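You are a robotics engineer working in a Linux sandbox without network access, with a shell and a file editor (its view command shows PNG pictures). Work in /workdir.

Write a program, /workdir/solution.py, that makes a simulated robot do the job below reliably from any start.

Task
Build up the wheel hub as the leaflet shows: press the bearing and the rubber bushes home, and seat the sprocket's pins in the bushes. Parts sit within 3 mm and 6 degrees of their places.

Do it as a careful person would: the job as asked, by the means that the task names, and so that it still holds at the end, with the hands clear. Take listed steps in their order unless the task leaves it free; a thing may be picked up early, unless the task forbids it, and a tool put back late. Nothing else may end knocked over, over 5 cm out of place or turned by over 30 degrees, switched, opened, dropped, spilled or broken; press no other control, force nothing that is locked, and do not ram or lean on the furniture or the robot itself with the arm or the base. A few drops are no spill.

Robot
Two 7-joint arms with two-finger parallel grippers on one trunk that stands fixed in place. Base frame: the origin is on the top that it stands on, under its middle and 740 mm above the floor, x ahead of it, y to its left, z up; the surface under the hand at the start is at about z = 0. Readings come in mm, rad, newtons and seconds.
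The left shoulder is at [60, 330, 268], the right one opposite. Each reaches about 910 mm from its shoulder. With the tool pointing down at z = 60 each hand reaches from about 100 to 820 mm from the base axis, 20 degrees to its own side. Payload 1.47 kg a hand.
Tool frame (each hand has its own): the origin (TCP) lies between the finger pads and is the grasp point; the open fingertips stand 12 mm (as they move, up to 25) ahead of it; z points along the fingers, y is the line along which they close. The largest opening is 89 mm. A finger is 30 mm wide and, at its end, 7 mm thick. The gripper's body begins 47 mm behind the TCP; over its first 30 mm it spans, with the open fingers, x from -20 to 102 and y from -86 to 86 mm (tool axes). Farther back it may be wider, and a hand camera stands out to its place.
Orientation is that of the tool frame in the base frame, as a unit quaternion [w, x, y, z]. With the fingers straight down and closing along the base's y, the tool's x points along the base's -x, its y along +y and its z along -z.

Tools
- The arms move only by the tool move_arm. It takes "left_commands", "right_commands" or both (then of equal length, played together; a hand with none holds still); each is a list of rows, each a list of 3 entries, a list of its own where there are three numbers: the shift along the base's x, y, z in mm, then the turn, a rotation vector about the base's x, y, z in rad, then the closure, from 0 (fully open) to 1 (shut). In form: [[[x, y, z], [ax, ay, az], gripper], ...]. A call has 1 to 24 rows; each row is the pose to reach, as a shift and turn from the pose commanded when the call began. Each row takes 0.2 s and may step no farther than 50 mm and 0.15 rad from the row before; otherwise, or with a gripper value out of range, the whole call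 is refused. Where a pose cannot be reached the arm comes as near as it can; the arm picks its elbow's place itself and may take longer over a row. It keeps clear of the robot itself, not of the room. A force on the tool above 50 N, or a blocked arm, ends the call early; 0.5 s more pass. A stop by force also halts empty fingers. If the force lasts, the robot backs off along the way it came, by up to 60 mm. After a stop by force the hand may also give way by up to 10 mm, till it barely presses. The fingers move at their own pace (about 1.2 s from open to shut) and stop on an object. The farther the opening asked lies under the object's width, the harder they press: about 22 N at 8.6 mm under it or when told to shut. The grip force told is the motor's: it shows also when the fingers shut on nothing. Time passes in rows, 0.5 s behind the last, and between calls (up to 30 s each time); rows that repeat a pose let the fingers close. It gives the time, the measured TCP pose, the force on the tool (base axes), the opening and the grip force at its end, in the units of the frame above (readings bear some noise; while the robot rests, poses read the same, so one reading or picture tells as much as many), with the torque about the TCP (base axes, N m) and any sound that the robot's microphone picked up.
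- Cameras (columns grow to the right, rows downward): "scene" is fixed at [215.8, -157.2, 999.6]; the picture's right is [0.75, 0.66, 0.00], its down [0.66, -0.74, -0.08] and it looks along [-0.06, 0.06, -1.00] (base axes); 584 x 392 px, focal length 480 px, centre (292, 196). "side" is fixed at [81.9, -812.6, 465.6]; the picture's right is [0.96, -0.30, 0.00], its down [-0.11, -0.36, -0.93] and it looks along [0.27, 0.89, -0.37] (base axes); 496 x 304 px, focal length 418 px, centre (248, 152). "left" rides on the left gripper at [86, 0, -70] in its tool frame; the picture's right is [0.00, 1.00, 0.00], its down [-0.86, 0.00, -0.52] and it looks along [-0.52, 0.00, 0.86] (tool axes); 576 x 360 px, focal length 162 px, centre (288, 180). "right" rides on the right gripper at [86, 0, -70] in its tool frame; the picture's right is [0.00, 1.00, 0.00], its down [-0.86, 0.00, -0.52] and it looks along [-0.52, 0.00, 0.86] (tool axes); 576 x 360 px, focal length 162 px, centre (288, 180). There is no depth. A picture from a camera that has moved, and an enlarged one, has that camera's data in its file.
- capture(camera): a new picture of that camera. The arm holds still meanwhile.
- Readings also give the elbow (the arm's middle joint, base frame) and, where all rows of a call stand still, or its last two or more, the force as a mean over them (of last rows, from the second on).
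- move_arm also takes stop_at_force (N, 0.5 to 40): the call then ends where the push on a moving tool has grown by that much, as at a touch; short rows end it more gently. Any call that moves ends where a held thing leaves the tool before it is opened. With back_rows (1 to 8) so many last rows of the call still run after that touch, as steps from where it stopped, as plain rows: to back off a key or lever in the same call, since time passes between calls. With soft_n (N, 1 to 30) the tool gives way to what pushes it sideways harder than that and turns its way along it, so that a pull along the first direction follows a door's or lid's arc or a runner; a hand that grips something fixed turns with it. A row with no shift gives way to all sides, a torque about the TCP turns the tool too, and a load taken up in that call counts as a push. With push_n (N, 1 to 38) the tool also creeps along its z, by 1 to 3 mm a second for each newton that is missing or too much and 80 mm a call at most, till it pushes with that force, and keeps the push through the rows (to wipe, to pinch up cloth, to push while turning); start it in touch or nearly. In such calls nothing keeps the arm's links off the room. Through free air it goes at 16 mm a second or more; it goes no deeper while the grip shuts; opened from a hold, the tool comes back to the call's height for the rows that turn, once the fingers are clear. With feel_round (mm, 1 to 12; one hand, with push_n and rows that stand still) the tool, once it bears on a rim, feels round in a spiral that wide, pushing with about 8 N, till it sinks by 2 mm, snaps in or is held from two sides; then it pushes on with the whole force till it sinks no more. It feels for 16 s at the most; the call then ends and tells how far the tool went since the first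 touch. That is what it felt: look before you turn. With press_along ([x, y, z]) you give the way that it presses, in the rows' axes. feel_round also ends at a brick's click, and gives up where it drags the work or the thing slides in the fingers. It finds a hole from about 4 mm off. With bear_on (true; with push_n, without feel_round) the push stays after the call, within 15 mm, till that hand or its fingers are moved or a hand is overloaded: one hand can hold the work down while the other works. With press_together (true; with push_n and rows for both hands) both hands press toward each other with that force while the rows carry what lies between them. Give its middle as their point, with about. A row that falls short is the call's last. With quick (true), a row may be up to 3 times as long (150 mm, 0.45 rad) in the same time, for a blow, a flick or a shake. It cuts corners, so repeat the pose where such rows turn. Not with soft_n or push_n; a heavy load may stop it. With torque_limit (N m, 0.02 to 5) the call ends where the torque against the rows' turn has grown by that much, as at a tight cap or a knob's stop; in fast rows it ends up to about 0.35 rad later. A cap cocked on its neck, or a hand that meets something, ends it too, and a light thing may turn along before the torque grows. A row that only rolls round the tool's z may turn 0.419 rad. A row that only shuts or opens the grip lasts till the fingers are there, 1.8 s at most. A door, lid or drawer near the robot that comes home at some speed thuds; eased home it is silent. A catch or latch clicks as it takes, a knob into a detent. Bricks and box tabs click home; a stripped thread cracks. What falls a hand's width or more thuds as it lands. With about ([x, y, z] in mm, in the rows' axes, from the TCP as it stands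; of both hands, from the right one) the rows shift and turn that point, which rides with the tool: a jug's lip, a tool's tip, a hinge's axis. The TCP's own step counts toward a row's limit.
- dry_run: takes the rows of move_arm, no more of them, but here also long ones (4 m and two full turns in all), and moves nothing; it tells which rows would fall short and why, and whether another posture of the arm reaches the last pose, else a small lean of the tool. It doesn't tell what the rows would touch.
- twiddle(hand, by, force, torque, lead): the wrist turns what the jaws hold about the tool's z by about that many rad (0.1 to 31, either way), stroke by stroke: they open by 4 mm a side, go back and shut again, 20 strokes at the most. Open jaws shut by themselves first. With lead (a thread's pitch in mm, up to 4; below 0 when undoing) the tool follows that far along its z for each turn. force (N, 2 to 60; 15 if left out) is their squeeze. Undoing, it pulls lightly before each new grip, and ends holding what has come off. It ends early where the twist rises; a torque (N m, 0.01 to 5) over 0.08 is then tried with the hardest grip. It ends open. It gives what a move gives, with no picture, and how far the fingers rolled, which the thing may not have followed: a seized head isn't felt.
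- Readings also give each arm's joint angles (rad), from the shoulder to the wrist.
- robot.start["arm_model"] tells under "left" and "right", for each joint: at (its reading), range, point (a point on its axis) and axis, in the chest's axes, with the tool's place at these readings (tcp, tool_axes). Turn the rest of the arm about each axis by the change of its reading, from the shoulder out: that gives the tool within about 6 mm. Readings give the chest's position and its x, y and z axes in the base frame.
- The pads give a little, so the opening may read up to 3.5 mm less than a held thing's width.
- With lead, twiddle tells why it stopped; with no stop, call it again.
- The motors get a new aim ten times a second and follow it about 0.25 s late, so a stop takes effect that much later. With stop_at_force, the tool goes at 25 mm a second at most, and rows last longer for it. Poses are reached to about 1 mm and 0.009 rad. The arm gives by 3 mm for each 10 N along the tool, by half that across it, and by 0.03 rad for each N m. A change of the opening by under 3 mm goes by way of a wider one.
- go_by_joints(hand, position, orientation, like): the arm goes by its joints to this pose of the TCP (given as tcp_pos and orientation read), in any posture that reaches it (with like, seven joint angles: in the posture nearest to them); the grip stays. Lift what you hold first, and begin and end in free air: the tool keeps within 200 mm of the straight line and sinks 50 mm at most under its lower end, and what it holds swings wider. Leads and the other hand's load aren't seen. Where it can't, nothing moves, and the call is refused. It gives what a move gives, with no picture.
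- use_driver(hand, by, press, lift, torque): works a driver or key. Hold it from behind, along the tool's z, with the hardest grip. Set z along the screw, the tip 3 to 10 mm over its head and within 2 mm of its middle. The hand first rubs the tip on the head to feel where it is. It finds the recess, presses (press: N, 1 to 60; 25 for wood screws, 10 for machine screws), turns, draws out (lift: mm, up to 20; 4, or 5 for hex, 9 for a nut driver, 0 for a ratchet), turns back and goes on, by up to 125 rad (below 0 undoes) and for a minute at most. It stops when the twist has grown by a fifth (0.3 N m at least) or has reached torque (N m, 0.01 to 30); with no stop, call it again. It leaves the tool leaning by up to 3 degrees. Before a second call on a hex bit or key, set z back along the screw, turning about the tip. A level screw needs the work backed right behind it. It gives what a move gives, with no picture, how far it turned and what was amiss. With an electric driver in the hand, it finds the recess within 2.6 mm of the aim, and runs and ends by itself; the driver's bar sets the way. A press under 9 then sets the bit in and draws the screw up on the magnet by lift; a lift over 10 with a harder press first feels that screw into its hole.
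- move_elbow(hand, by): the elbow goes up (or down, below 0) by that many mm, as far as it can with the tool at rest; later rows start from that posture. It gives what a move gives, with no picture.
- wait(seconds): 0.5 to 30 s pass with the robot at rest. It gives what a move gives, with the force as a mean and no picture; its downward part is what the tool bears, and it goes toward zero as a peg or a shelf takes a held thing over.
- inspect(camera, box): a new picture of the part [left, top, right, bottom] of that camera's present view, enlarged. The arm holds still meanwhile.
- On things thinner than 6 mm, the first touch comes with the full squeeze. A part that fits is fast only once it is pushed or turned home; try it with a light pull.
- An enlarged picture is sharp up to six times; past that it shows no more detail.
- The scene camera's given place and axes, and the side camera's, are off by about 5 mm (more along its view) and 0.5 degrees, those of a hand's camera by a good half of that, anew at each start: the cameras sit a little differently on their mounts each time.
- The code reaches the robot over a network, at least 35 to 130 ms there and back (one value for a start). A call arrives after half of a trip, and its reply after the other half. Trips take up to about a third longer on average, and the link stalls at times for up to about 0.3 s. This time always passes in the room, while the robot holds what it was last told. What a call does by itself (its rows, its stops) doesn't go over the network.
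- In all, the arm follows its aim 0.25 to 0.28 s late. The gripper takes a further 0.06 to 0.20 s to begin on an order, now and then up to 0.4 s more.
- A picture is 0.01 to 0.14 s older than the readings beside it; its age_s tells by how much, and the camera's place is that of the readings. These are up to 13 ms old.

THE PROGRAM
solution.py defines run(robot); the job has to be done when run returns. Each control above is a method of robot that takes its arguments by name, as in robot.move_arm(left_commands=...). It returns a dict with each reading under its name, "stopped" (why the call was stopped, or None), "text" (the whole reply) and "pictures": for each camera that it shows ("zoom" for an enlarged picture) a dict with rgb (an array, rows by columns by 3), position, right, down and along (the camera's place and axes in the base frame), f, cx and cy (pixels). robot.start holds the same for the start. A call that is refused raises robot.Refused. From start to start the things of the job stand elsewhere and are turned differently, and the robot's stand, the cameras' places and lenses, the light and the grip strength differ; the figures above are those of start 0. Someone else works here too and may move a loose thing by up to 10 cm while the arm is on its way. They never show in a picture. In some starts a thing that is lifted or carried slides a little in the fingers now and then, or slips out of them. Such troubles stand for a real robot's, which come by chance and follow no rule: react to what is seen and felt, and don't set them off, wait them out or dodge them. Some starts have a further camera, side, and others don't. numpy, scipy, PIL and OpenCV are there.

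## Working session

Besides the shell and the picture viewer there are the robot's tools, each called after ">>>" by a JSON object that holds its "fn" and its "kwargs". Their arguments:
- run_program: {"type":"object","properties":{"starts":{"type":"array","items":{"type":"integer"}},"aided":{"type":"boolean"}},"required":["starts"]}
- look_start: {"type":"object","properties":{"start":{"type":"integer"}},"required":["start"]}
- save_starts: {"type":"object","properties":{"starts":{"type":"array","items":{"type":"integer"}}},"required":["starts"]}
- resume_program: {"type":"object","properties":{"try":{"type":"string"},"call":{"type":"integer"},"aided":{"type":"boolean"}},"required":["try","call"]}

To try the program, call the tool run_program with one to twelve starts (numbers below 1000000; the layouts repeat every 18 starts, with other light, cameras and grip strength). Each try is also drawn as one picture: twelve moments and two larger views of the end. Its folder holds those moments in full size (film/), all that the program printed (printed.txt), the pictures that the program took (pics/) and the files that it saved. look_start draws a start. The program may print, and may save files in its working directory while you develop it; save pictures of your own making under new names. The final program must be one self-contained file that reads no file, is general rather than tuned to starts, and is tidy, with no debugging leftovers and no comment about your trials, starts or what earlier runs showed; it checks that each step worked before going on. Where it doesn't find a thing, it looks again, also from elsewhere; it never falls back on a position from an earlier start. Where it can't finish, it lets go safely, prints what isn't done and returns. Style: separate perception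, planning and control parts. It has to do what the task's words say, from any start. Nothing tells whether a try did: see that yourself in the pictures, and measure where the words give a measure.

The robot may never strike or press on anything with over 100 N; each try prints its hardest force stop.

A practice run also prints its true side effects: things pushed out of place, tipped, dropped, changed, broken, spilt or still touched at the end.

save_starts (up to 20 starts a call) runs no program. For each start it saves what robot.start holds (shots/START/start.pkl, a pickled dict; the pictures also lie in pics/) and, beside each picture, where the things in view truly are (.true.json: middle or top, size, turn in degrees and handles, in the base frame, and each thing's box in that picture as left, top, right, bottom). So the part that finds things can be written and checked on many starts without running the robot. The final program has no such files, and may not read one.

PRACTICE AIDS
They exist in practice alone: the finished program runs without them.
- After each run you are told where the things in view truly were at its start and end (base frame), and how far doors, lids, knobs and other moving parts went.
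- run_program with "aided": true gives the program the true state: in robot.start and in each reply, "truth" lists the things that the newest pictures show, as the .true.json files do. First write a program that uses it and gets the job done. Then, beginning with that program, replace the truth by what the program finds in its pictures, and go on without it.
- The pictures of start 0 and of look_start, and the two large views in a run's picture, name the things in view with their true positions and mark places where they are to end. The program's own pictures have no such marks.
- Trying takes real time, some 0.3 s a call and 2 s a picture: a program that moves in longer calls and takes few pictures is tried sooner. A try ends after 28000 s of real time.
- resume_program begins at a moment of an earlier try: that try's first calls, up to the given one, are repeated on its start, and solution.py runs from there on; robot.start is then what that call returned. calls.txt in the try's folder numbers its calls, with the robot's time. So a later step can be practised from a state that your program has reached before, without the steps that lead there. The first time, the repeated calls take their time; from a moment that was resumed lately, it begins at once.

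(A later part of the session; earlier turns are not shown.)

```bash
cd /workdir && wc -l src/*.py && cat src/a_head.py src/b_view.py
```

```text
  262 src/a_head.py
  180 src/b_view.py
  168 src/c_fit.py
  174 src/d_find.py
  387 src/e_plan.py
  138 src/f_arms.py
  377 src/g_job.py
 1686 total
"""Build up the wheel hub: spacer tube, bearing, four rubber bushes, sprocket.

Perception  finds the parts and the obstacles in pictures of the hand cameras.
Planning    chooses the hand, the grasp and a path that is clear of the obstacles.
Control     moves the arms, by feel where they touch, and checks each step.

Lengths are in mm and angles in rad, in the base frame unless a name says otherwise.
"""
from copy import copy
from dataclasses import dataclass, replace
from functools import cached_property, lru_cache
from itertools import combinations

import cv2
import numpy as np
from scipy import ndimage
from scipy.optimize import least_squares
from scipy.spatial import cKDTree
from scipy.spatial.transform import Rotation

HANDS = ("left", "right")
OTHER = {"left": "right", "right": "left"}
UP = np.array([0.0, 0.0, 1.0])
QUARTER = np.pi / 2

# Outer radius, bore radius and height of each part.
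SIZE = {
    "hub": (55.9, 9.3, 56.0),
    "tube": (8.95, 6.25, 34.0),
    "bearing": (15.9, 5.95, 10.0),
    "bush": (10.95, 5.75, 22.0),
    "sprocket": (60.0, 8.35, 42.0),
}
HUB_TOP = 56.0
HUB_FLANGE = 66.0
SEAT_RADIUS = 16.15
POCKET_RADIUS = 11.27
PITCH = 38.0            # radius of the circle of the pockets, and of the sprocket's pins
SEAL_RADII = (8.62, 13.38)  # the bearing's red seal
FACE_RINGS = {"tube": (6.25,), "bearing": (5.9, *SEAL_RADII), "bush": (5.75, 9.85)}     # edges on an end face
CHAMFER = {"tube": (0.75, 1.5), "bearing": (0.6, 0.6), "bush": (1.15, 2.0)}      # across and along the axis
BOSS_RADIUS, BOSS_TOP_RADIUS = 20.0, 19.1
COLLAR_RADIUS = 25.6
HOLE_RADIUS, HOLE_PITCH = 7.4, 40.0     # the sprocket's holes, between its pins
TEETH = 28
TOOTH = ([0.0, 0.19, 0.31, 0.44, 0.56, 0.69, 0.81, 1.0],        # from a tip to a valley
         [60.0, 59.5, 58.2, 56.1, 54.6, 53.5, 52.9, 52.5])
PLATE_TOP, NUT_TOP = 20.0, 23.4     # above the ends of the sprocket's pins

# Height of the rim that a part has to pass, and of its foot once it is home.
RIM = {"tube": 46.0, "bearing": 56.0, "bush": 56.0, "sprocket": 62.0}
HOME = {"tube": 12.0, "bearing": 46.0, "bush": 40.0, "sprocket": 47.0}


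# ======================================================================================
# Geometry
# ======================================================================================

def wrap(angle, period=2 * np.pi):
    return (angle + period / 2) % period - period / 2


def unit(v):
    return v / np.maximum(np.linalg.norm(v, axis=-1, keepdims=True), 1e-9)


def turn(vector):
    return Rotation.from_rotvec(vector).as_matrix()


def rotvec(matrix):
    return Rotation.from_matrix(matrix).as_rotvec()


def heading(v):
    return float(np.arctan2(v[1], v[0]))


def ray(angle):
    """Level unit vector(s) with the given heading."""
    angle = np.asarray(angle, float)
    return np.stack([np.cos(angle), np.sin(angle), np.zeros_like(angle)], -1)


def at_height(p, z):
    return np.array([p[0], p[1], z], float)


def apart(a, b):
    """Level distance between two points."""
    return float(np.hypot(a[0] - b[0], a[1] - b[1]))


@dataclass(frozen=True)
class Pose:
    """A place and three axes (the columns of R)."""
    p: np.ndarray
    R: np.ndarray

    def __matmul__(self, other):
        return Pose(self.p + self.R @ other.p, self.R @ other.R)

    def inverse(self):
        return Pose(-self.R.T @ self.p, self.R.T)

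    def apply(self, points):
        return self.p + np.asarray(points) @ self.R.T

    def local(self, points):
        return (np.asarray(points) - self.p) @ self.R

    def shifted(self, by):
        return Pose(self.p + by, self.R)

    @property
    def yaw(self):
        return heading(self.R[:, 0])

    @property
    def lean(self):
        """Angle between the z axis and the vertical, either way up."""
        return float(np.arccos(min(1.0, abs(self.R[2, 2]))))


def upright(p, yaw=0.0):
    return Pose(np.array(p, float), turn(yaw * UP))


def tool_axes(yaw, tilt=0.0):
    """Fingers down, the camera's side toward yaw; a tilt over 0 lowers the camera."""
    return turn(yaw * UP) @ np.diag([1.0, -1.0, -1.0]) @ turn([0.0, -tilt, 0.0])


@dataclass(eq=False)
class Part:
    """A part, with its pose at the middle of its axis. The yaw of the hub points at
    a pocket, that of the sprocket at a pin."""
    kind: str
    pose: Pose
    score: float = 0.0

    @property
    def p(self):
        return self.pose.p

    @property
    def lying(self):
        return self.pose.lean > np.pi / 4

    @property
    def half_height(self):
        radius, _, height = SIZE[self.kind]
        return radius if self.lying else height / 2

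    @property
    def top(self):
        return self.p[2] + self.half_height

    @property
    def foot(self):
        return self.p[2] - self.half_height


def standing(kind, p, yaw=0.0, floor=0.0, score=0.0):
    return Part(kind, upright(at_height(p, floor + SIZE[kind][2] / 2), yaw), score)


def lying(kind, p, direction, floor=0.0, score=0.0):
    axes = turn(direction * UP) @ turn([0.0, QUARTER, 0.0])
    return Part(kind, Pose(at_height(p, floor + SIZE[kind][0]), axes), score)


# ======================================================================================
# Solids: the parts, the hand and the robot's fixed pieces
# ======================================================================================

ORIGIN = upright([0.0, 0.0, 0.0])


def signed_distance(excess):
    return np.linalg.norm(np.maximum(excess, 0), axis=-1) + np.minimum(excess.max(-1), 0)


@dataclass(frozen=True)
class Box:
    pose: Pose
    low: tuple
    high: tuple

    def distance(self, points):
        v = self.pose.local(points)
        return signed_distance(np.maximum(self.low - v, v - self.high))

    def surface(self, step):
        ticks = [np.linspace(a, b, int(np.ceil((b - a) / step)) + 1) for a, b in zip(self.low, self.high)]
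        v = np.stack(np.meshgrid(*ticks), -1).reshape(-1, 3)
        return self.pose.apply(v[((v == self.low) | (v == self.high)).any(1)])


@dataclass(frozen=True)
class Cylinder:
    pose: Pose
    radius: float
    low: float
    high: float

    def distance(self, points):
        v = self.pose.local(points)
        axial = np.maximum(self.low - v[..., 2], v[..., 2] - self.high)
        return signed_distance(np.stack([np.hypot(v[..., 0], v[..., 1]) - self.radius, axial], -1))

    def surface(self, step):
        around = ray(np.linspace(0, 2 * np.pi, int(2 * np.pi * self.radius / step) + 4, endpoint=False))
        levels = np.linspace(self.low, self.high, int(np.ceil((self.high - self.low) / step)) + 1)
        return self.pose.apply((self.radius * around[:, None] + levels[:, None] * UP).reshape(-1, 3))


def part_solids(part):
    radius, _, height = SIZE[part.kind]
    foot, top = -height / 2, height / 2
    if part.kind == "sprocket":
        plate = foot + PLATE_TOP
        return [Cylinder(part.pose, BOSS_TOP_RADIUS, plate, top),
                Cylinder(part.pose, radius, plate - 5, plate),
                Cylinder(part.pose, PITCH + 6, foot, plate - 5)]
    solids = [Cylinder(part.pose, radius, foot, top)]
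    if part.kind == "hub":
        solids.append(Cylinder(part.pose, HUB_FLANGE, foot, foot + 10))
    return solids


def fingertip(gap):
    """How far the fingertips stand ahead of the TCP at this opening."""
    return float(np.interp(gap, [0, 32, 45, 65, 89], [24.5, 24.8, 23.5, 19.5, 12.0]))


def finger_solids(tool, gap):
    tip, inner = fingertip(gap), gap / 2
    steps = [(7, tip - 12, tip, 15), (13, tip - 38, tip - 12, 15), (22, -45, tip - 38, 12)]
    return [Box(tool, (-half, min(s * inner, s * (inner + thick)), back), (half, max(s * inner, s * (inner + thick)), front))
            for s in (-1, 1) for thick, back, front, half in steps]


def hand_solids(tool, gap):
    links, knuckles = gap / 2 + 36, float(np.interp(gap, [0, 36, 55, 89], [60, 70, 77, 86]))
    return finger_solids(tool, gap) + [
        Box(tool, (-9, -links, -45), (9, links, -30)),
        Box(tool, (-9, -knuckles, -75), (9, knuckles, -45)),
        Box(tool, (-26, -54, -85), (32, 54, -45)),
        Box(tool, (-58, -54, -185), (40, 56, -85)),
        Box(tool, (40, -15, -128), (80, 15, -90)),
        Box(tool, (76, -15, -102), (114, 15, -65)),
    ]


WRIST_BACK, WRIST_OFFSET = 247.0, 76.0      # the wrist's joint, behind the TCP and off the tool's axis
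CAMERA = np.array([86.0, 0.0, -70.0])       # in the tool's frame
POST = [Cylinder(ORIGIN, 50, 0, 40), Cylinder(ORIGIN, 31, 40, 88), Box(ORIGIN, (-105, -26, 88), (70, 26, 106)),
        Cylinder(Pose(np.array([-5.0, 0.0, 106.0]), turn([0.0, -0.226, 0.0])), 20, 0, 600)]
SHOULDER = {"left": np.array([60.0, 330.0, 268.0]), "right": np.array([60.0, -330.0, 268.0])}
ARM_BASES = [Cylinder(upright(at_height(p, 0)), radius, 0, top)
             for p in SHOULDER.values() for radius, top in ((64, 12), (54, 330))]


# ======================================================================================
# Perception: pictures
# ======================================================================================

class Mount:
    """How a camera really sits, as a shift and a turn in its own axes."""

    def __init__(self):
        self.offset = np.zeros(6)
        self.measured = False


class View:
    """A picture with its camera, and the robot's solids that hide a part of it.
    The camera's pose follows the mount's calibration."""

    def __init__(self, picture, mount):
        self.rgb = np.asarray(picture["rgb"], np.float32)
        axes = np.array([picture["right"], picture["down"], picture["along"]], float).T
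        self.given = Pose(np.array(picture["position"], float), Rotation.from_matrix(axes).as_matrix())
        self.f = float(picture["f"])
        self.centre = np.array([picture["cx"], picture["cy"]], float) - 0.5
        self.size = self.rgb.shape[1], self.rgb.shape[0]
        self.mount = mount
        self.screens = list(POST)

    @property
    def camera(self):
        return self.given @ Pose(self.mount.offset[:3], turn(self.mount.offset[3:]))

    @cached_property
    def tone(self):
        """Log brightness, in which an edge is as strong in shadow as in light."""
        return np.log(self.rgb + 20)

    @cached_property
    def edges(self):
        return edge_field(self.tone)

    def project(self, points):
        v = self.camera.local(points)
        return self.centre + self.f * v[..., :2] / np.maximum(v[..., 2:], 1e-3)

    def pixels_per_mm(self, point):
        return self.f / max(self.camera.local(point)[2], 20.0)

    def sees(self, uv, margin=2):
        width, height = self.size
        return ((uv[..., 0] > margin) & (uv[..., 0] < width - 1 - margin)
                & (uv[..., 1] > margin) & (uv[..., 1] < height - 1 - margin))

    def hidden(self, points, solids, margin):
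        """Which points lie behind one of the solids, grown by the margin."""
        eye = self.camera.p
        hidden = np.zeros(len(points), bool)
        toward = unit(eye - points)
        for solid in solids:
            near, far = np.zeros(len(points)), np.linalg.norm(eye - points, axis=1)
            for _ in range(22):     # the distance to a convex solid has one minimum along a ray
                probes = np.stack([(near + far) / 2 - 0.02, (near + far) / 2 + 0.02])
                before, after = solid.distance(points + probes[..., None] * toward)
                near, far = np.where(after < before, probes[0], near), np.where(after < before, far, probes[1])
                if (far - near).max() < 1.0:
                    break
            hidden |= np.minimum(before, after) < margin
        return hidden

    def plane(self, z):
        """Homography from (x, y) at height z to pixels."""
        camera = self.camera
        lens = np.array([[self.f, 0, self.centre[0]], [0, self.f, self.centre[1]], [0, 0, 1]])
        return lens @ camera.R.T @ np.array([[1, 0, -camera.p[0]], [0, 1, -camera.p[1]], [0, 0, z - camera.p[2]]])

    def from_above(self, grid, z):
        """The tone as a map of the plane at height z."""
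        shrink = grid.cell * self.f / max(self.camera.p[2] - z, 20.0)
        image = cv2.GaussianBlur(self.tone, (0, 0), 0.35 * shrink) if shrink > 1.5 else self.tone
        return cv2.warpPerspective(image, self.plane(z) @ grid.to_world, grid.shape[::-1],
                                   flags=cv2.INTER_LINEAR | cv2.WARP_INVERSE_MAP, borderMode=cv2.BORDER_REPLICATE)

    def covers(self, grid, z):
        """Which cells at height z the picture shows."""
        points = grid.points(z)[::6, ::6]
        flat = points.reshape(-1, 3)
        shown = self.sees(self.project(flat)) & (self.camera.local(flat)[:, 2] > 1)
        shown[shown] = ~self.hidden(flat[shown], self.screens, 1.0) if shown.any() else False
        coarse = shown.reshape(points.shape[:2])
        rows, columns = (np.minimum((np.arange(n) + 3) // 6, m - 1) for n, m in zip(grid.shape, coarse.shape))
        return coarse[np.ix_(rows, columns)]


class HandView(View):
    """A picture of a hand's camera, with the pose of the tool and the fingers that it shows."""

    def __init__(self, picture, mount, camera_in_tool, gap):
        super().__init__(picture, mount)
        self.tool = self.given @ camera_in_tool.inverse()
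        self.screens += finger_solids(self.tool, gap)


class Grid:
    """Cells over a rectangle of the table: rows go along y, columns along x."""

    def __init__(self, low, high, cell):
        self.low, self.cell = np.array(low[:2], float), cell
        self.shape = tuple(int((high[k] - low[k]) / cell) + 1 for k in (1, 0))
        self.to_world = np.array([[cell, 0, low[0]], [0, cell, low[1]], [0, 0, 1]], float)

    def points(self, z=0.0):
        rows, columns = np.indices(self.shape)
        return np.stack([self.low[0] + self.cell * columns, self.low[1] + self.cell * rows,
                         np.full(self.shape, float(z))], -1)

    def peaks(self, scores, least, spacing, most):
        """The best local maxima of a map, as (place, row, column)."""
        width = 2 * int(spacing / self.cell) + 1
        rows, columns = np.nonzero((scores >= ndimage.maximum_filter(scores, width)) & (scores > least))
        order = np.argsort(-scores[rows, columns])[:most]
        return [(np.array([*(self.low + self.cell * np.array([c, r])), 0.0]), r, c)
                for r, c in zip(rows[order], columns[order])]


def sample(image, uv):
    """Values of an image at the pixel places uv, of any shape."""
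    flat = uv.reshape(-1, 2).astype(np.float32)
    padded = np.resize(flat, (-(-len(flat) // 1024), 1024, 2))
    values = cv2.remap(image, padded, None, cv2.INTER_LINEAR, borderMode=cv2.BORDER_REPLICATE)
    return values.reshape(-1, *image.shape[2:])[:len(flat)].reshape(*uv.shape[:-1], *image.shape[2:])


def channel_sum(image):
    return cv2.transform(image, np.ones((1, 3), np.float32))


def edge_field(tone):
    """Cosine and sine of twice the direction across the edges; near 0 where there is no edge."""
    smooth = cv2.GaussianBlur(tone, (0, 0), 0.8)
    gx, gy = (cv2.Sobel(smooth, -1, dx, 1 - dx, scale=0.125) for dx in (1, 0))
    xx, yy, xy = channel_sum(gx * gx), channel_sum(gy * gy), channel_sum(gx * gy)
    floor = np.clip(12 * np.median(xx + yy), 0.02 ** 2, 0.06 ** 2)
    return np.dstack([xx - yy, 2 * xy]) / (xx + yy + floor)[..., None]


def raised_points(reference, partners, top=275.0):
    """Stereo by a sweep of level planes: the points that stand above the table,
    in the frame of the reference camera."""
    def blur(a):
        return cv2.boxFilter(a, -1, (5, 5))

    def detail(image):
        mean = blur(image)
        return mean, np.maximum(blur(channel_sum(image * image)) - channel_sum(mean * mean), 0)

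    camera = reference.camera
    heights = camera.p[2] - 1 / np.linspace(1 / (camera.p[2] + 10), 1 / (camera.p[2] - top), 110)
    base = cv2.GaussianBlur(reference.rgb, (0, 0), 0.7)
    others = [cv2.GaussianBlur(view.rgb, (0, 0), 0.7) for view in partners]
    base_mean, base_variance = detail(base)
    agreement = np.zeros((len(heights), *base_variance.shape), np.float32)
    for level, z in enumerate(heights):
        for view, image in zip(partners, others):
            warp = view.plane(z) @ np.linalg.inv(reference.plane(z))
            moved = cv2.warpPerspective(image, warp, reference.size, flags=cv2.INTER_LINEAR | cv2.WARP_INVERSE_MAP)
            mean, variance = detail(moved)
            shared = blur(channel_sum(base * moved)) - channel_sum(base_mean * mean)
            colour = channel_sum(cv2.absdiff(base_mean, mean)) / (channel_sum(base_mean + mean) + 60)
            agreement[level] += (2 * shared / (base_variance + variance + 12) - colour) / len(partners)
    best = agreement.argmax(0)
    score = agreement.max(0)
    on_table = agreement[heights < 9].max(0)
    for near in range(-3, 4):
        np.put_along_axis(agreement, np.clip(best + near, 0, len(heights) - 1)[None], -1, 0)
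    sure = (score > 0.6) & (score > on_table + 0.15) & (score > agreement.max(0) + 0.08) & (heights[best] > 14)
    levels = np.where(sure, best, -100).astype(np.int16)
    cv2.filterSpeckles(levels, -100, 25, 2)
    rows, columns = np.nonzero(levels >= 0)
    rays = np.c_[(np.c_[columns, rows] - reference.centre) / reference.f, np.ones(len(rows))]
    return rays * ((heights[levels[rows, columns]] - camera.p[2]) / (rays @ camera.R[2]))[:, None]
```

```bash
cd /workdir && cat src/c_fit.py src/d_find.py
```

```text
# ======================================================================================
# Perception: fitting a part's outline to pictures
# ======================================================================================

def arc(radius, z, centre=(0, 0), start=0.0, end=2 * np.pi):
    """Points along an arc, with their tangents."""
    count = int(np.clip((end - start) * radius / 1.8, 3, 96))
    angles = start + (end - start) * (np.arange(count) + 0.5) / count
    return at_height(centre, z) + radius * ray(angles), ray(angles + QUARTER)


def teeth(z):
    def edge(angles):
        phase = np.abs(wrap(angles * TEETH)) / np.pi
        return z * UP + np.interp(phase, *TOOTH)[:, None] * ray(angles)

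    angles = 2 * np.pi / TEETH * (np.arange(TEETH)[:, None] + [-0.24, -0.17, 0.17, 0.24, 0.5]).ravel()
    return edge(angles), unit(edge(angles + 0.004) - edge(angles - 0.004))


def sleeve_lines(kind, eye):
    """The silhouette of a chamfered sleeve and the rings on the end that faces the eye, in its own frame."""
    radius, _, height = SIZE[kind]
    inward, length = CHAMFER[kind]
    end = np.copysign(height / 2, eye[2])
    shoulder = end - np.copysign(length, end)
    facing, distance = heading(eye), max(np.hypot(eye[0], eye[1]), 1.0)
    rise = (abs(eye[2]) - height / 2) / distance
    wall = np.arccos(min(1.0, radius / distance))       # the wall is seen this far round, the chamfers so much more or less
    upper, lower = (np.arccos(np.clip(radius / distance + sign * rise * inward / length, -1, 1)) for sign in (-1, 1))
    arcs = [(radius, shoulder, wall, upper), (radius, -shoulder, lower, wall), (radius - inward, -end, 0.0, lower)]
    lines = []
    if rise > 0.25:
        lines += [arc(r, end) for r in FACE_RINGS[kind]]
    if rise <= 0.25 or max(FACE_RINGS[kind]) < radius - inward - 0.5:
        arcs.append((radius - inward, end, upper, np.pi))
    for side in (-1, 1):
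        lines += [arc(r, z, start=facing + min(side * a, side * b), end=facing + max(side * a, side * b))
                  for r, z, a, b in arcs if b - a > 0.25]
        if wall > 0.3:
            along = np.linspace(-shoulder, shoulder, int(height / 2.5))[:, None] * UP
            lines.append((radius * ray(facing + side * wall) + along, np.tile(UP, (len(along), 1))))
    return lines


def outline(part, eye):
    """The edges that a part turns toward the eye, as points and tangents in the base frame."""
    radius, bore, height = SIZE[part.kind]
    top = height / 2
    if part.kind == "hub":
        lines = [arc(radius, top), arc(SEAT_RADIUS, top)]
        lines += [arc(POCKET_RADIUS, top, PITCH * ray(k * QUARTER)) for k in range(4)]
    elif part.kind == "sprocket":
        plate = PLATE_TOP - top
        lines = [teeth(plate), arc(BOSS_TOP_RADIUS, top), arc(bore, top), arc(COLLAR_RADIUS, plate)]
        lines += [arc(HOLE_RADIUS, plate, HOLE_PITCH * ray((k + 0.5) * QUARTER)) for k in range(4)]
    else:
        lines = sleeve_lines(part.kind, part.pose.local(eye))
    points, tangents = (np.concatenate(column) for column in zip(*lines))
    return part.pose.apply(points), tangents @ part.pose.R.T


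def visible_outline(view, parts, others=()):
    """The outline of a group of parts, without what they or anything else hide."""
    points, tangents = [], []
    for part in parts:
        p, t = outline(part, view.camera.p)
        own = part_solids(part)[:1] if part.kind == "sprocket" else []
        fellows = [solid for other in parts if other is not part for solid in part_solids(other)]
        around = [solid for other in others for solid in part_solids(other)]
        keep = view.sees(view.project(p), 3)
        if keep.any():
            keep[keep] = ~(view.hidden(p[keep], own + fellows, -0.4) | view.hidden(p[keep], view.screens + around, 1.2))
        points.append(p[keep])
        tangents.append(t[keep])
    return np.concatenate(points), np.concatenate(tangents)


def across(view, points, tangents):
    """Pixel places of outline points, and the picture's direction across the outline."""
    uv = view.project(points)
    along = unit(view.project(points + 0.1 * tangents) - uv)
    return uv, along[..., ::-1] * [1, -1]


def edge_match(view, uv, normals):
    """From 1 where the picture has an edge that runs as expected to 0 or less where not."""
    field = sample(view.edges, uv)
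    nx, ny = normals[..., 0], normals[..., 1]
    return (field[..., 0] * (nx * nx - ny * ny) + field[..., 1] * 2 * nx * ny) * view.sees(uv)


def nearest_edges(view, uv, normals, reach):
    """Along each normal, the clearest edge within reach: its pixel place and its weight."""
    steps = np.arange(-reach - 2.0, reach + 2.01, 0.5)
    profile = sample(view.tone, uv[:, None] + steps[:, None] * normals[:, None])
    slope = np.linalg.norm(ndimage.gaussian_filter1d(profile, 1.6, axis=1, order=1), axis=-1)
    crest = (slope[:, 1:-1] >= slope[:, :-2]) & (slope[:, 1:-1] > slope[:, 2:]) & (np.abs(steps[1:-1]) <= reach)
    merit = crest * np.sqrt(slope[:, 1:-1]) * np.exp(-0.7 * (steps[1:-1] / reach) ** 2)
    rows, k = np.arange(len(uv)), merit.argmax(1) + 1
    close = steps[k, None] + np.arange(-2.5, 2.6, 0.5)
    rise = (np.diff(sample(view.rgb, uv[:, None] + close[..., None] * normals[:, None]), axis=1) ** 2).sum(-1) + 1e-6
    found = uv + ((rise * (close[:, 1:] - 0.25)).sum(1) / rise.sum(1))[:, None] * normals
    return found, np.clip(edge_match(view, found, normals), 0, 1) * crest[rows, k - 1]


ON_TABLE = (30, 30, 0, 0, 0, 0.3)       # how far a fit may shift and turn a part; 0: not at all
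MOUNT_PLAY = (2.0, 2.0, 4.0, 0.004, 0.004)


def carried(parts, motion):
    return [replace(part, pose=motion @ part.pose) for part in parts]


def slide_onto(views, parts, span, axes=np.eye(3)[:2], others=()):
    """The group shifted, by up to span along two axes, to where it matches the edges best."""
    ticks = np.linspace(-span, span, 2 * int(np.clip(span / 0.7, 4, 20)) + 1)
    shifts = np.stack(np.meshgrid(ticks, ticks), -1).reshape(-1, 2) @ axes
    total = -0.5 * (np.linalg.norm(shifts, axis=1) / span) ** 2
    for view in views:
        points, tangents = visible_outline(view, parts, others)
        if len(points):
            total += edge_match(view, view.project(points + shifts[:, None]), across(view, points, tangents)[1]).sum(1)
    return carried(parts, upright(shifts[total.argmax()]))


def fit(views, parts, play=ON_TABLE, axes=np.eye(3), others=(), mount=None, reaches=(2.5, 1.2, 0.7)):
    """Move a rigid group of parts onto the edges in the pictures, and with it the given
    mount. The first part of the group comes back with the share of its outline that was found."""
    free = np.flatnonzero(play)
    spread = np.r_[np.array(play, float)[free], MOUNT_PLAY if mount else []]
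    pivot = parts[0].p
    level_axes = views[0].given.R[:2]       # a camera's turn about the vertical can't be told from the part's

    def motion(x):
        values, six = x * spread, np.zeros(6)
        six[free] = values[:len(free)]
        if mount:
            mount.offset = np.r_[values[-5:-2], values[-2:] @ level_axes]
        rotation = turn(axes @ six[3:])
        return Pose(pivot + axes @ six[:3] - rotation @ pivot, rotation)

    x = np.zeros(len(spread))
    now = motion(x)
    outlines = [(view, *visible_outline(view, parts, others)) for view in views]
    outlines = [entry for entry in outlines if len(entry[1]) > 10]
    if not outlines:
        return replace(parts[0], score=0.0)
    for reach in reaches:
        matches = []
        for view, points, tangents in outlines:
            uv, normals = across(view, now.apply(points), tangents @ now.R.T)
            pixels = max(reach * view.pixels_per_mm(pivot), 1.5)
            found, weight = nearest_edges(view, uv, normals, pixels)
            matches.append((view, points, normals, found, weight * 3 / pixels))

        def misfit(x):
            now = motion(x)
            off = np.concatenate([weight * ((view.project(now.apply(points)) - found) * normals).sum(1)
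                                  for view, points, normals, found, weight in matches])
            return np.r_[np.sign(off) * np.sqrt(np.log1p(off ** 2)), x]

        x = least_squares(misfit, x, max_nfev=12).x
        now = motion(x)
    match = [edge_match(view, *across(view, now.apply(points), tangents @ now.R.T)) for view, points, tangents in outlines]
    return replace(carried(parts, now)[0], score=float(np.concatenate(match).mean()))


# ======================================================================================
# Perception: finding the parts
# ======================================================================================

# The circles by which a flat-topped part is first spotted: (height, radius) of those round
# its axis, and (height, radius, pitch, angle from the part's yaw) of its four holes.
RINGS = {"hub": [(56.0, 55.9), (56.0, SEAT_RADIUS)],
         "sprocket": [(42.0, BOSS_TOP_RADIUS), (42.0, 8.35), (PLATE_TOP, COLLAR_RADIUS)],
         "bearing": [(10.0, SEAL_RADII[0]), (10.0, SEAL_RADII[1]), (9.0, 16.0)]}
HOLES = {"hub": (56.0, POCKET_RADIUS, PITCH, 0.0), "sprocket": (PLATE_TOP, HOLE_RADIUS, HOLE_PITCH, QUARTER / 2)}
LEAST_SCORE = {"hub": 0.45, "sprocket": 0.4, "bearing": 0.4, "bush": 0.4, "tube": 0.4}


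def polar_grid(radius, cell):
    ticks = np.arange(-int(radius / cell) - 2, int(radius / cell) + 3) * cell
    x, y = np.meshgrid(ticks, ticks)
    return np.hypot(x, y), np.arctan2(y, x)


def ring_map(field, radius, cell):
    """How well the edges round each cell form a circle of this radius."""
    distance, angle = polar_grid(radius, cell)
    band = np.maximum(0, 1 - np.abs(distance - radius) / (1.2 * cell))
    kernels = [(band * wave(2 * angle) / band.sum()).astype(np.float32) for wave in (np.cos, np.sin)]
    return sum(cv2.filter2D(field[..., k], -1, kernels[k]) for k in (0, 1))


def band_mean(image, inner, outer, cell):
    distance, _ = polar_grid(outer, cell)
    band = ((distance >= inner) & (distance <= outer)).astype(np.float32)
    return cv2.filter2D(image, -1, band / band.sum())


def pooled(views, grid, z, measure):
    """The mean of a map over the pictures that show each cell."""
    total, count = 0.0, 0.0
    for view in views:
        shown = view.covers(grid, z)
        if shown.any():
            total, count = total + measure(view) * shown, count + shown
    return total / (count + 0.05) + np.zeros(grid.shape, np.float32)


def spot_flat(views, grid, kind, most):
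    """Likely poses of the hub, the sprocket or the bearing."""
    def rings(z, radius):
        return pooled(views, grid, z, lambda view: ring_map(edge_field(view.from_above(grid, z)), radius, grid.cell))

    score = sum(rings(z, radius) for z, radius in RINGS[kind]) / len(RINGS[kind])
    yaws = np.zeros(grid.shape)
    if kind in HOLES:
        z, radius, pitch, phase = HOLES[kind]
        holes, best = rings(z, radius).astype(np.float32), np.full(grid.shape, -1.0)
        for yaw in np.linspace(0, QUARTER, 36, endpoint=False):
            offsets = pitch / grid.cell * ray(yaw + phase + QUARTER * np.arange(4))
            four = sum(cv2.warpAffine(holes, np.array([[1, 0, -dx], [0, 1, -dy]]), grid.shape[::-1]) for dx, dy, _ in offsets) / 4
            yaws, best = np.where(four > best, yaw, yaws), np.maximum(four, best)
        score = (score + best) / 2
    return [standing(kind, place, yaws[row, column]) for place, row, column in grid.peaks(score, 0.1, 12, most)]


def spot_dark(views, grid, most, floor=0.0):
    """Places of dark things about as big as a bush or the tube."""
    def darkness(view):
        light = view.from_above(grid, floor + 13).max(2)
        return band_mean(light, 15, 23, grid.cell) - band_mean(light, 0, 9, grid.cell)

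    return [place for place, _, _ in grid.peaks(pooled(views, grid, floor + 13, darkness), 0.12, 10, most)]


def colour_at(views, points, percentile=50):
    """The colour of the points, over the pictures that show them."""
    seen = []
    for view in views:
        uv = view.project(points)
        seen.append(sample(view.rgb, uv)[view.sees(uv) & ~view.hidden(points, view.screens, 1.0)])
    seen = np.concatenate(seen)
    return np.percentile(seen, percentile, 0) if len(seen) else np.full(3, np.nan)


def right_colour(views, part):
    """The bearing has a red seal; a bush and the tube are darker than what lies round them."""
    radius, _, height = SIZE[part.kind]
    if part.kind == "bearing":
        end = np.copysign(height / 2, part.pose.local(views[0].camera.p)[2])
        seal, race = (colour_at(views, part.pose.apply(arc(r, end)[0])) + 5 for r in (11.0, 14.4))
        return bool(seal[0] / seal[1] > 1.15 * race[0] / race[1])
    if part.kind in ("bush", "tube"):
        core = part.pose.apply(np.linspace(-0.35, 0.2, 12)[:, None] * height * UP)
        around = arc(radius + 12, part.p[2], part.p)[0]
        return bool(colour_at(views, core, 20).max() < 0.85 * colour_at(views, around).max())
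    return True


def showing(views, point):
    return [view for view in views if view.sees(view.project(point), 6) and view.camera.local(point)[2] > 20
            and not view.hidden(point[None], view.screens, 0.0)[0]]


def settle(views, guess, span, others=()):
    """The part fitted near a guess of its pose, or None if the pictures don't bear it out."""
    views = showing(views, guess.p)
    if not views:
        return None
    play = (30, 30, 0, 0, 0, 0.3 if guess.kind in HOLES or guess.lying else 0)
    part = fit(views, slide_onto(views, [guess], span, others=others), play, others=others)
    return part if part.score > LEAST_SCORE[part.kind] and right_colour(views, part) else None


def best_of(parts):
    return max((part for part in parts if part), key=lambda part: part.score, default=None)


def find_flat(views, grid, kind, others=()):
    return best_of(settle(views, guess, 3, others) for guess in spot_flat(views, grid, kind, 4))


def find_dark(views, grid, others=(), most=16):
    """Bushes and tubes, the clearest first."""
    found = []
    for place in spot_dark(views, grid, most + 8 * len(others)):
        if any(apart(place, other.p) < SIZE[other.kind][0] + 4 for other in others):
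            continue
        part = best_of(settle(views, standing(kind, place), 9, others) for kind in ("bush", "tube"))
        if part and all(apart(part.p, other.p) > 12 for other in found):
            found.append(part)
    return sorted(found, key=lambda part: -part.score)


def find_parts(views, grid, assembly):
    """All the loose parts that the pictures show."""
    parts = []
    for kind in ("sprocket", "bearing"):
        if all(part.kind != kind for part in assembly):
            parts += filter(None, [find_flat(views, grid, kind, assembly + parts)])
    return parts + find_dark(views, grid, assembly + parts)


def confirm(views, part):
    """A part seen again from near by; a dark one may prove to be of the other kind."""
    kinds = ("bush", "tube") if part.kind in ("bush", "tube") else (part.kind,)
    return best_of(settle(views, standing(kind, part.p, part.pose.yaw), 12) for kind in kinds)


def fit_in_hand(view, part):
    """The fingers square a part to their pads, but it may slide and swing between them.
    One picture tells little about depth, so a slide is believed only where it is plain."""
    closing = view.tool.R[:, 1]
    axes = np.array([np.cross(closing, UP), closing, UP]).T
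    if part.kind == "sprocket":
        twists = [Pose(part.p, turn(angle * UP) @ part.pose.R) for angle in np.radians(np.arange(-15, 16, 3))]
        return best_of(fit([view], [Part(part.kind, pose)], (3, 1.5, 3, 0.02, 0.06, 0.2), axes) for pose in twists)
    swings = [Pose(part.p, turn(angle * closing) @ part.pose.R) for angle in np.radians([0, -8, 8, -16, 16])]
    guesses = [slide_onto([view], [Part(part.kind, pose)], 8, axes.T[[1, 2]]) for pose in swings]
    slid = best_of(fit([view], guess, (2, 2, 5, 0, 0.15, 0), axes) for guess in guesses)
    held = fit_at_height(view, part)
    return slid if slid.score > held.score + 0.1 or abs(slid.p[2] - part.p[2]) > 1.5 and slid.score > held.score - 0.03 else held


def fit_at_height(view, part):
    """A held part whose height is known."""
    closing = view.tool.R[:, 1]
    axes = np.array([np.cross(closing, UP), closing, UP]).T
    return fit([view], slide_onto([view], [part], 4, axes.T[:2]), (5, 2, 0, 0, 0.15, 0.1 * (part.kind == "sprocket")), axes)


def fit_seated(view, part):
    """A part in its place in the hub, at whatever height it has come to rest."""
    view = copy(view)
    view.screens = view.screens + [Cylinder(upright(at_height(part.p, 0)), 70, 0, min(RIM[part.kind], HUB_TOP) - 2.5)]
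    play = (0.5, 0.5, 3, 0, 0, 0.05 * (part.kind == "sprocket"))
    return best_of(fit([view], [replace(part, pose=part.pose.shifted(up * UP))], play) for up in (0, 2, 4, 7, 10, 14))
```

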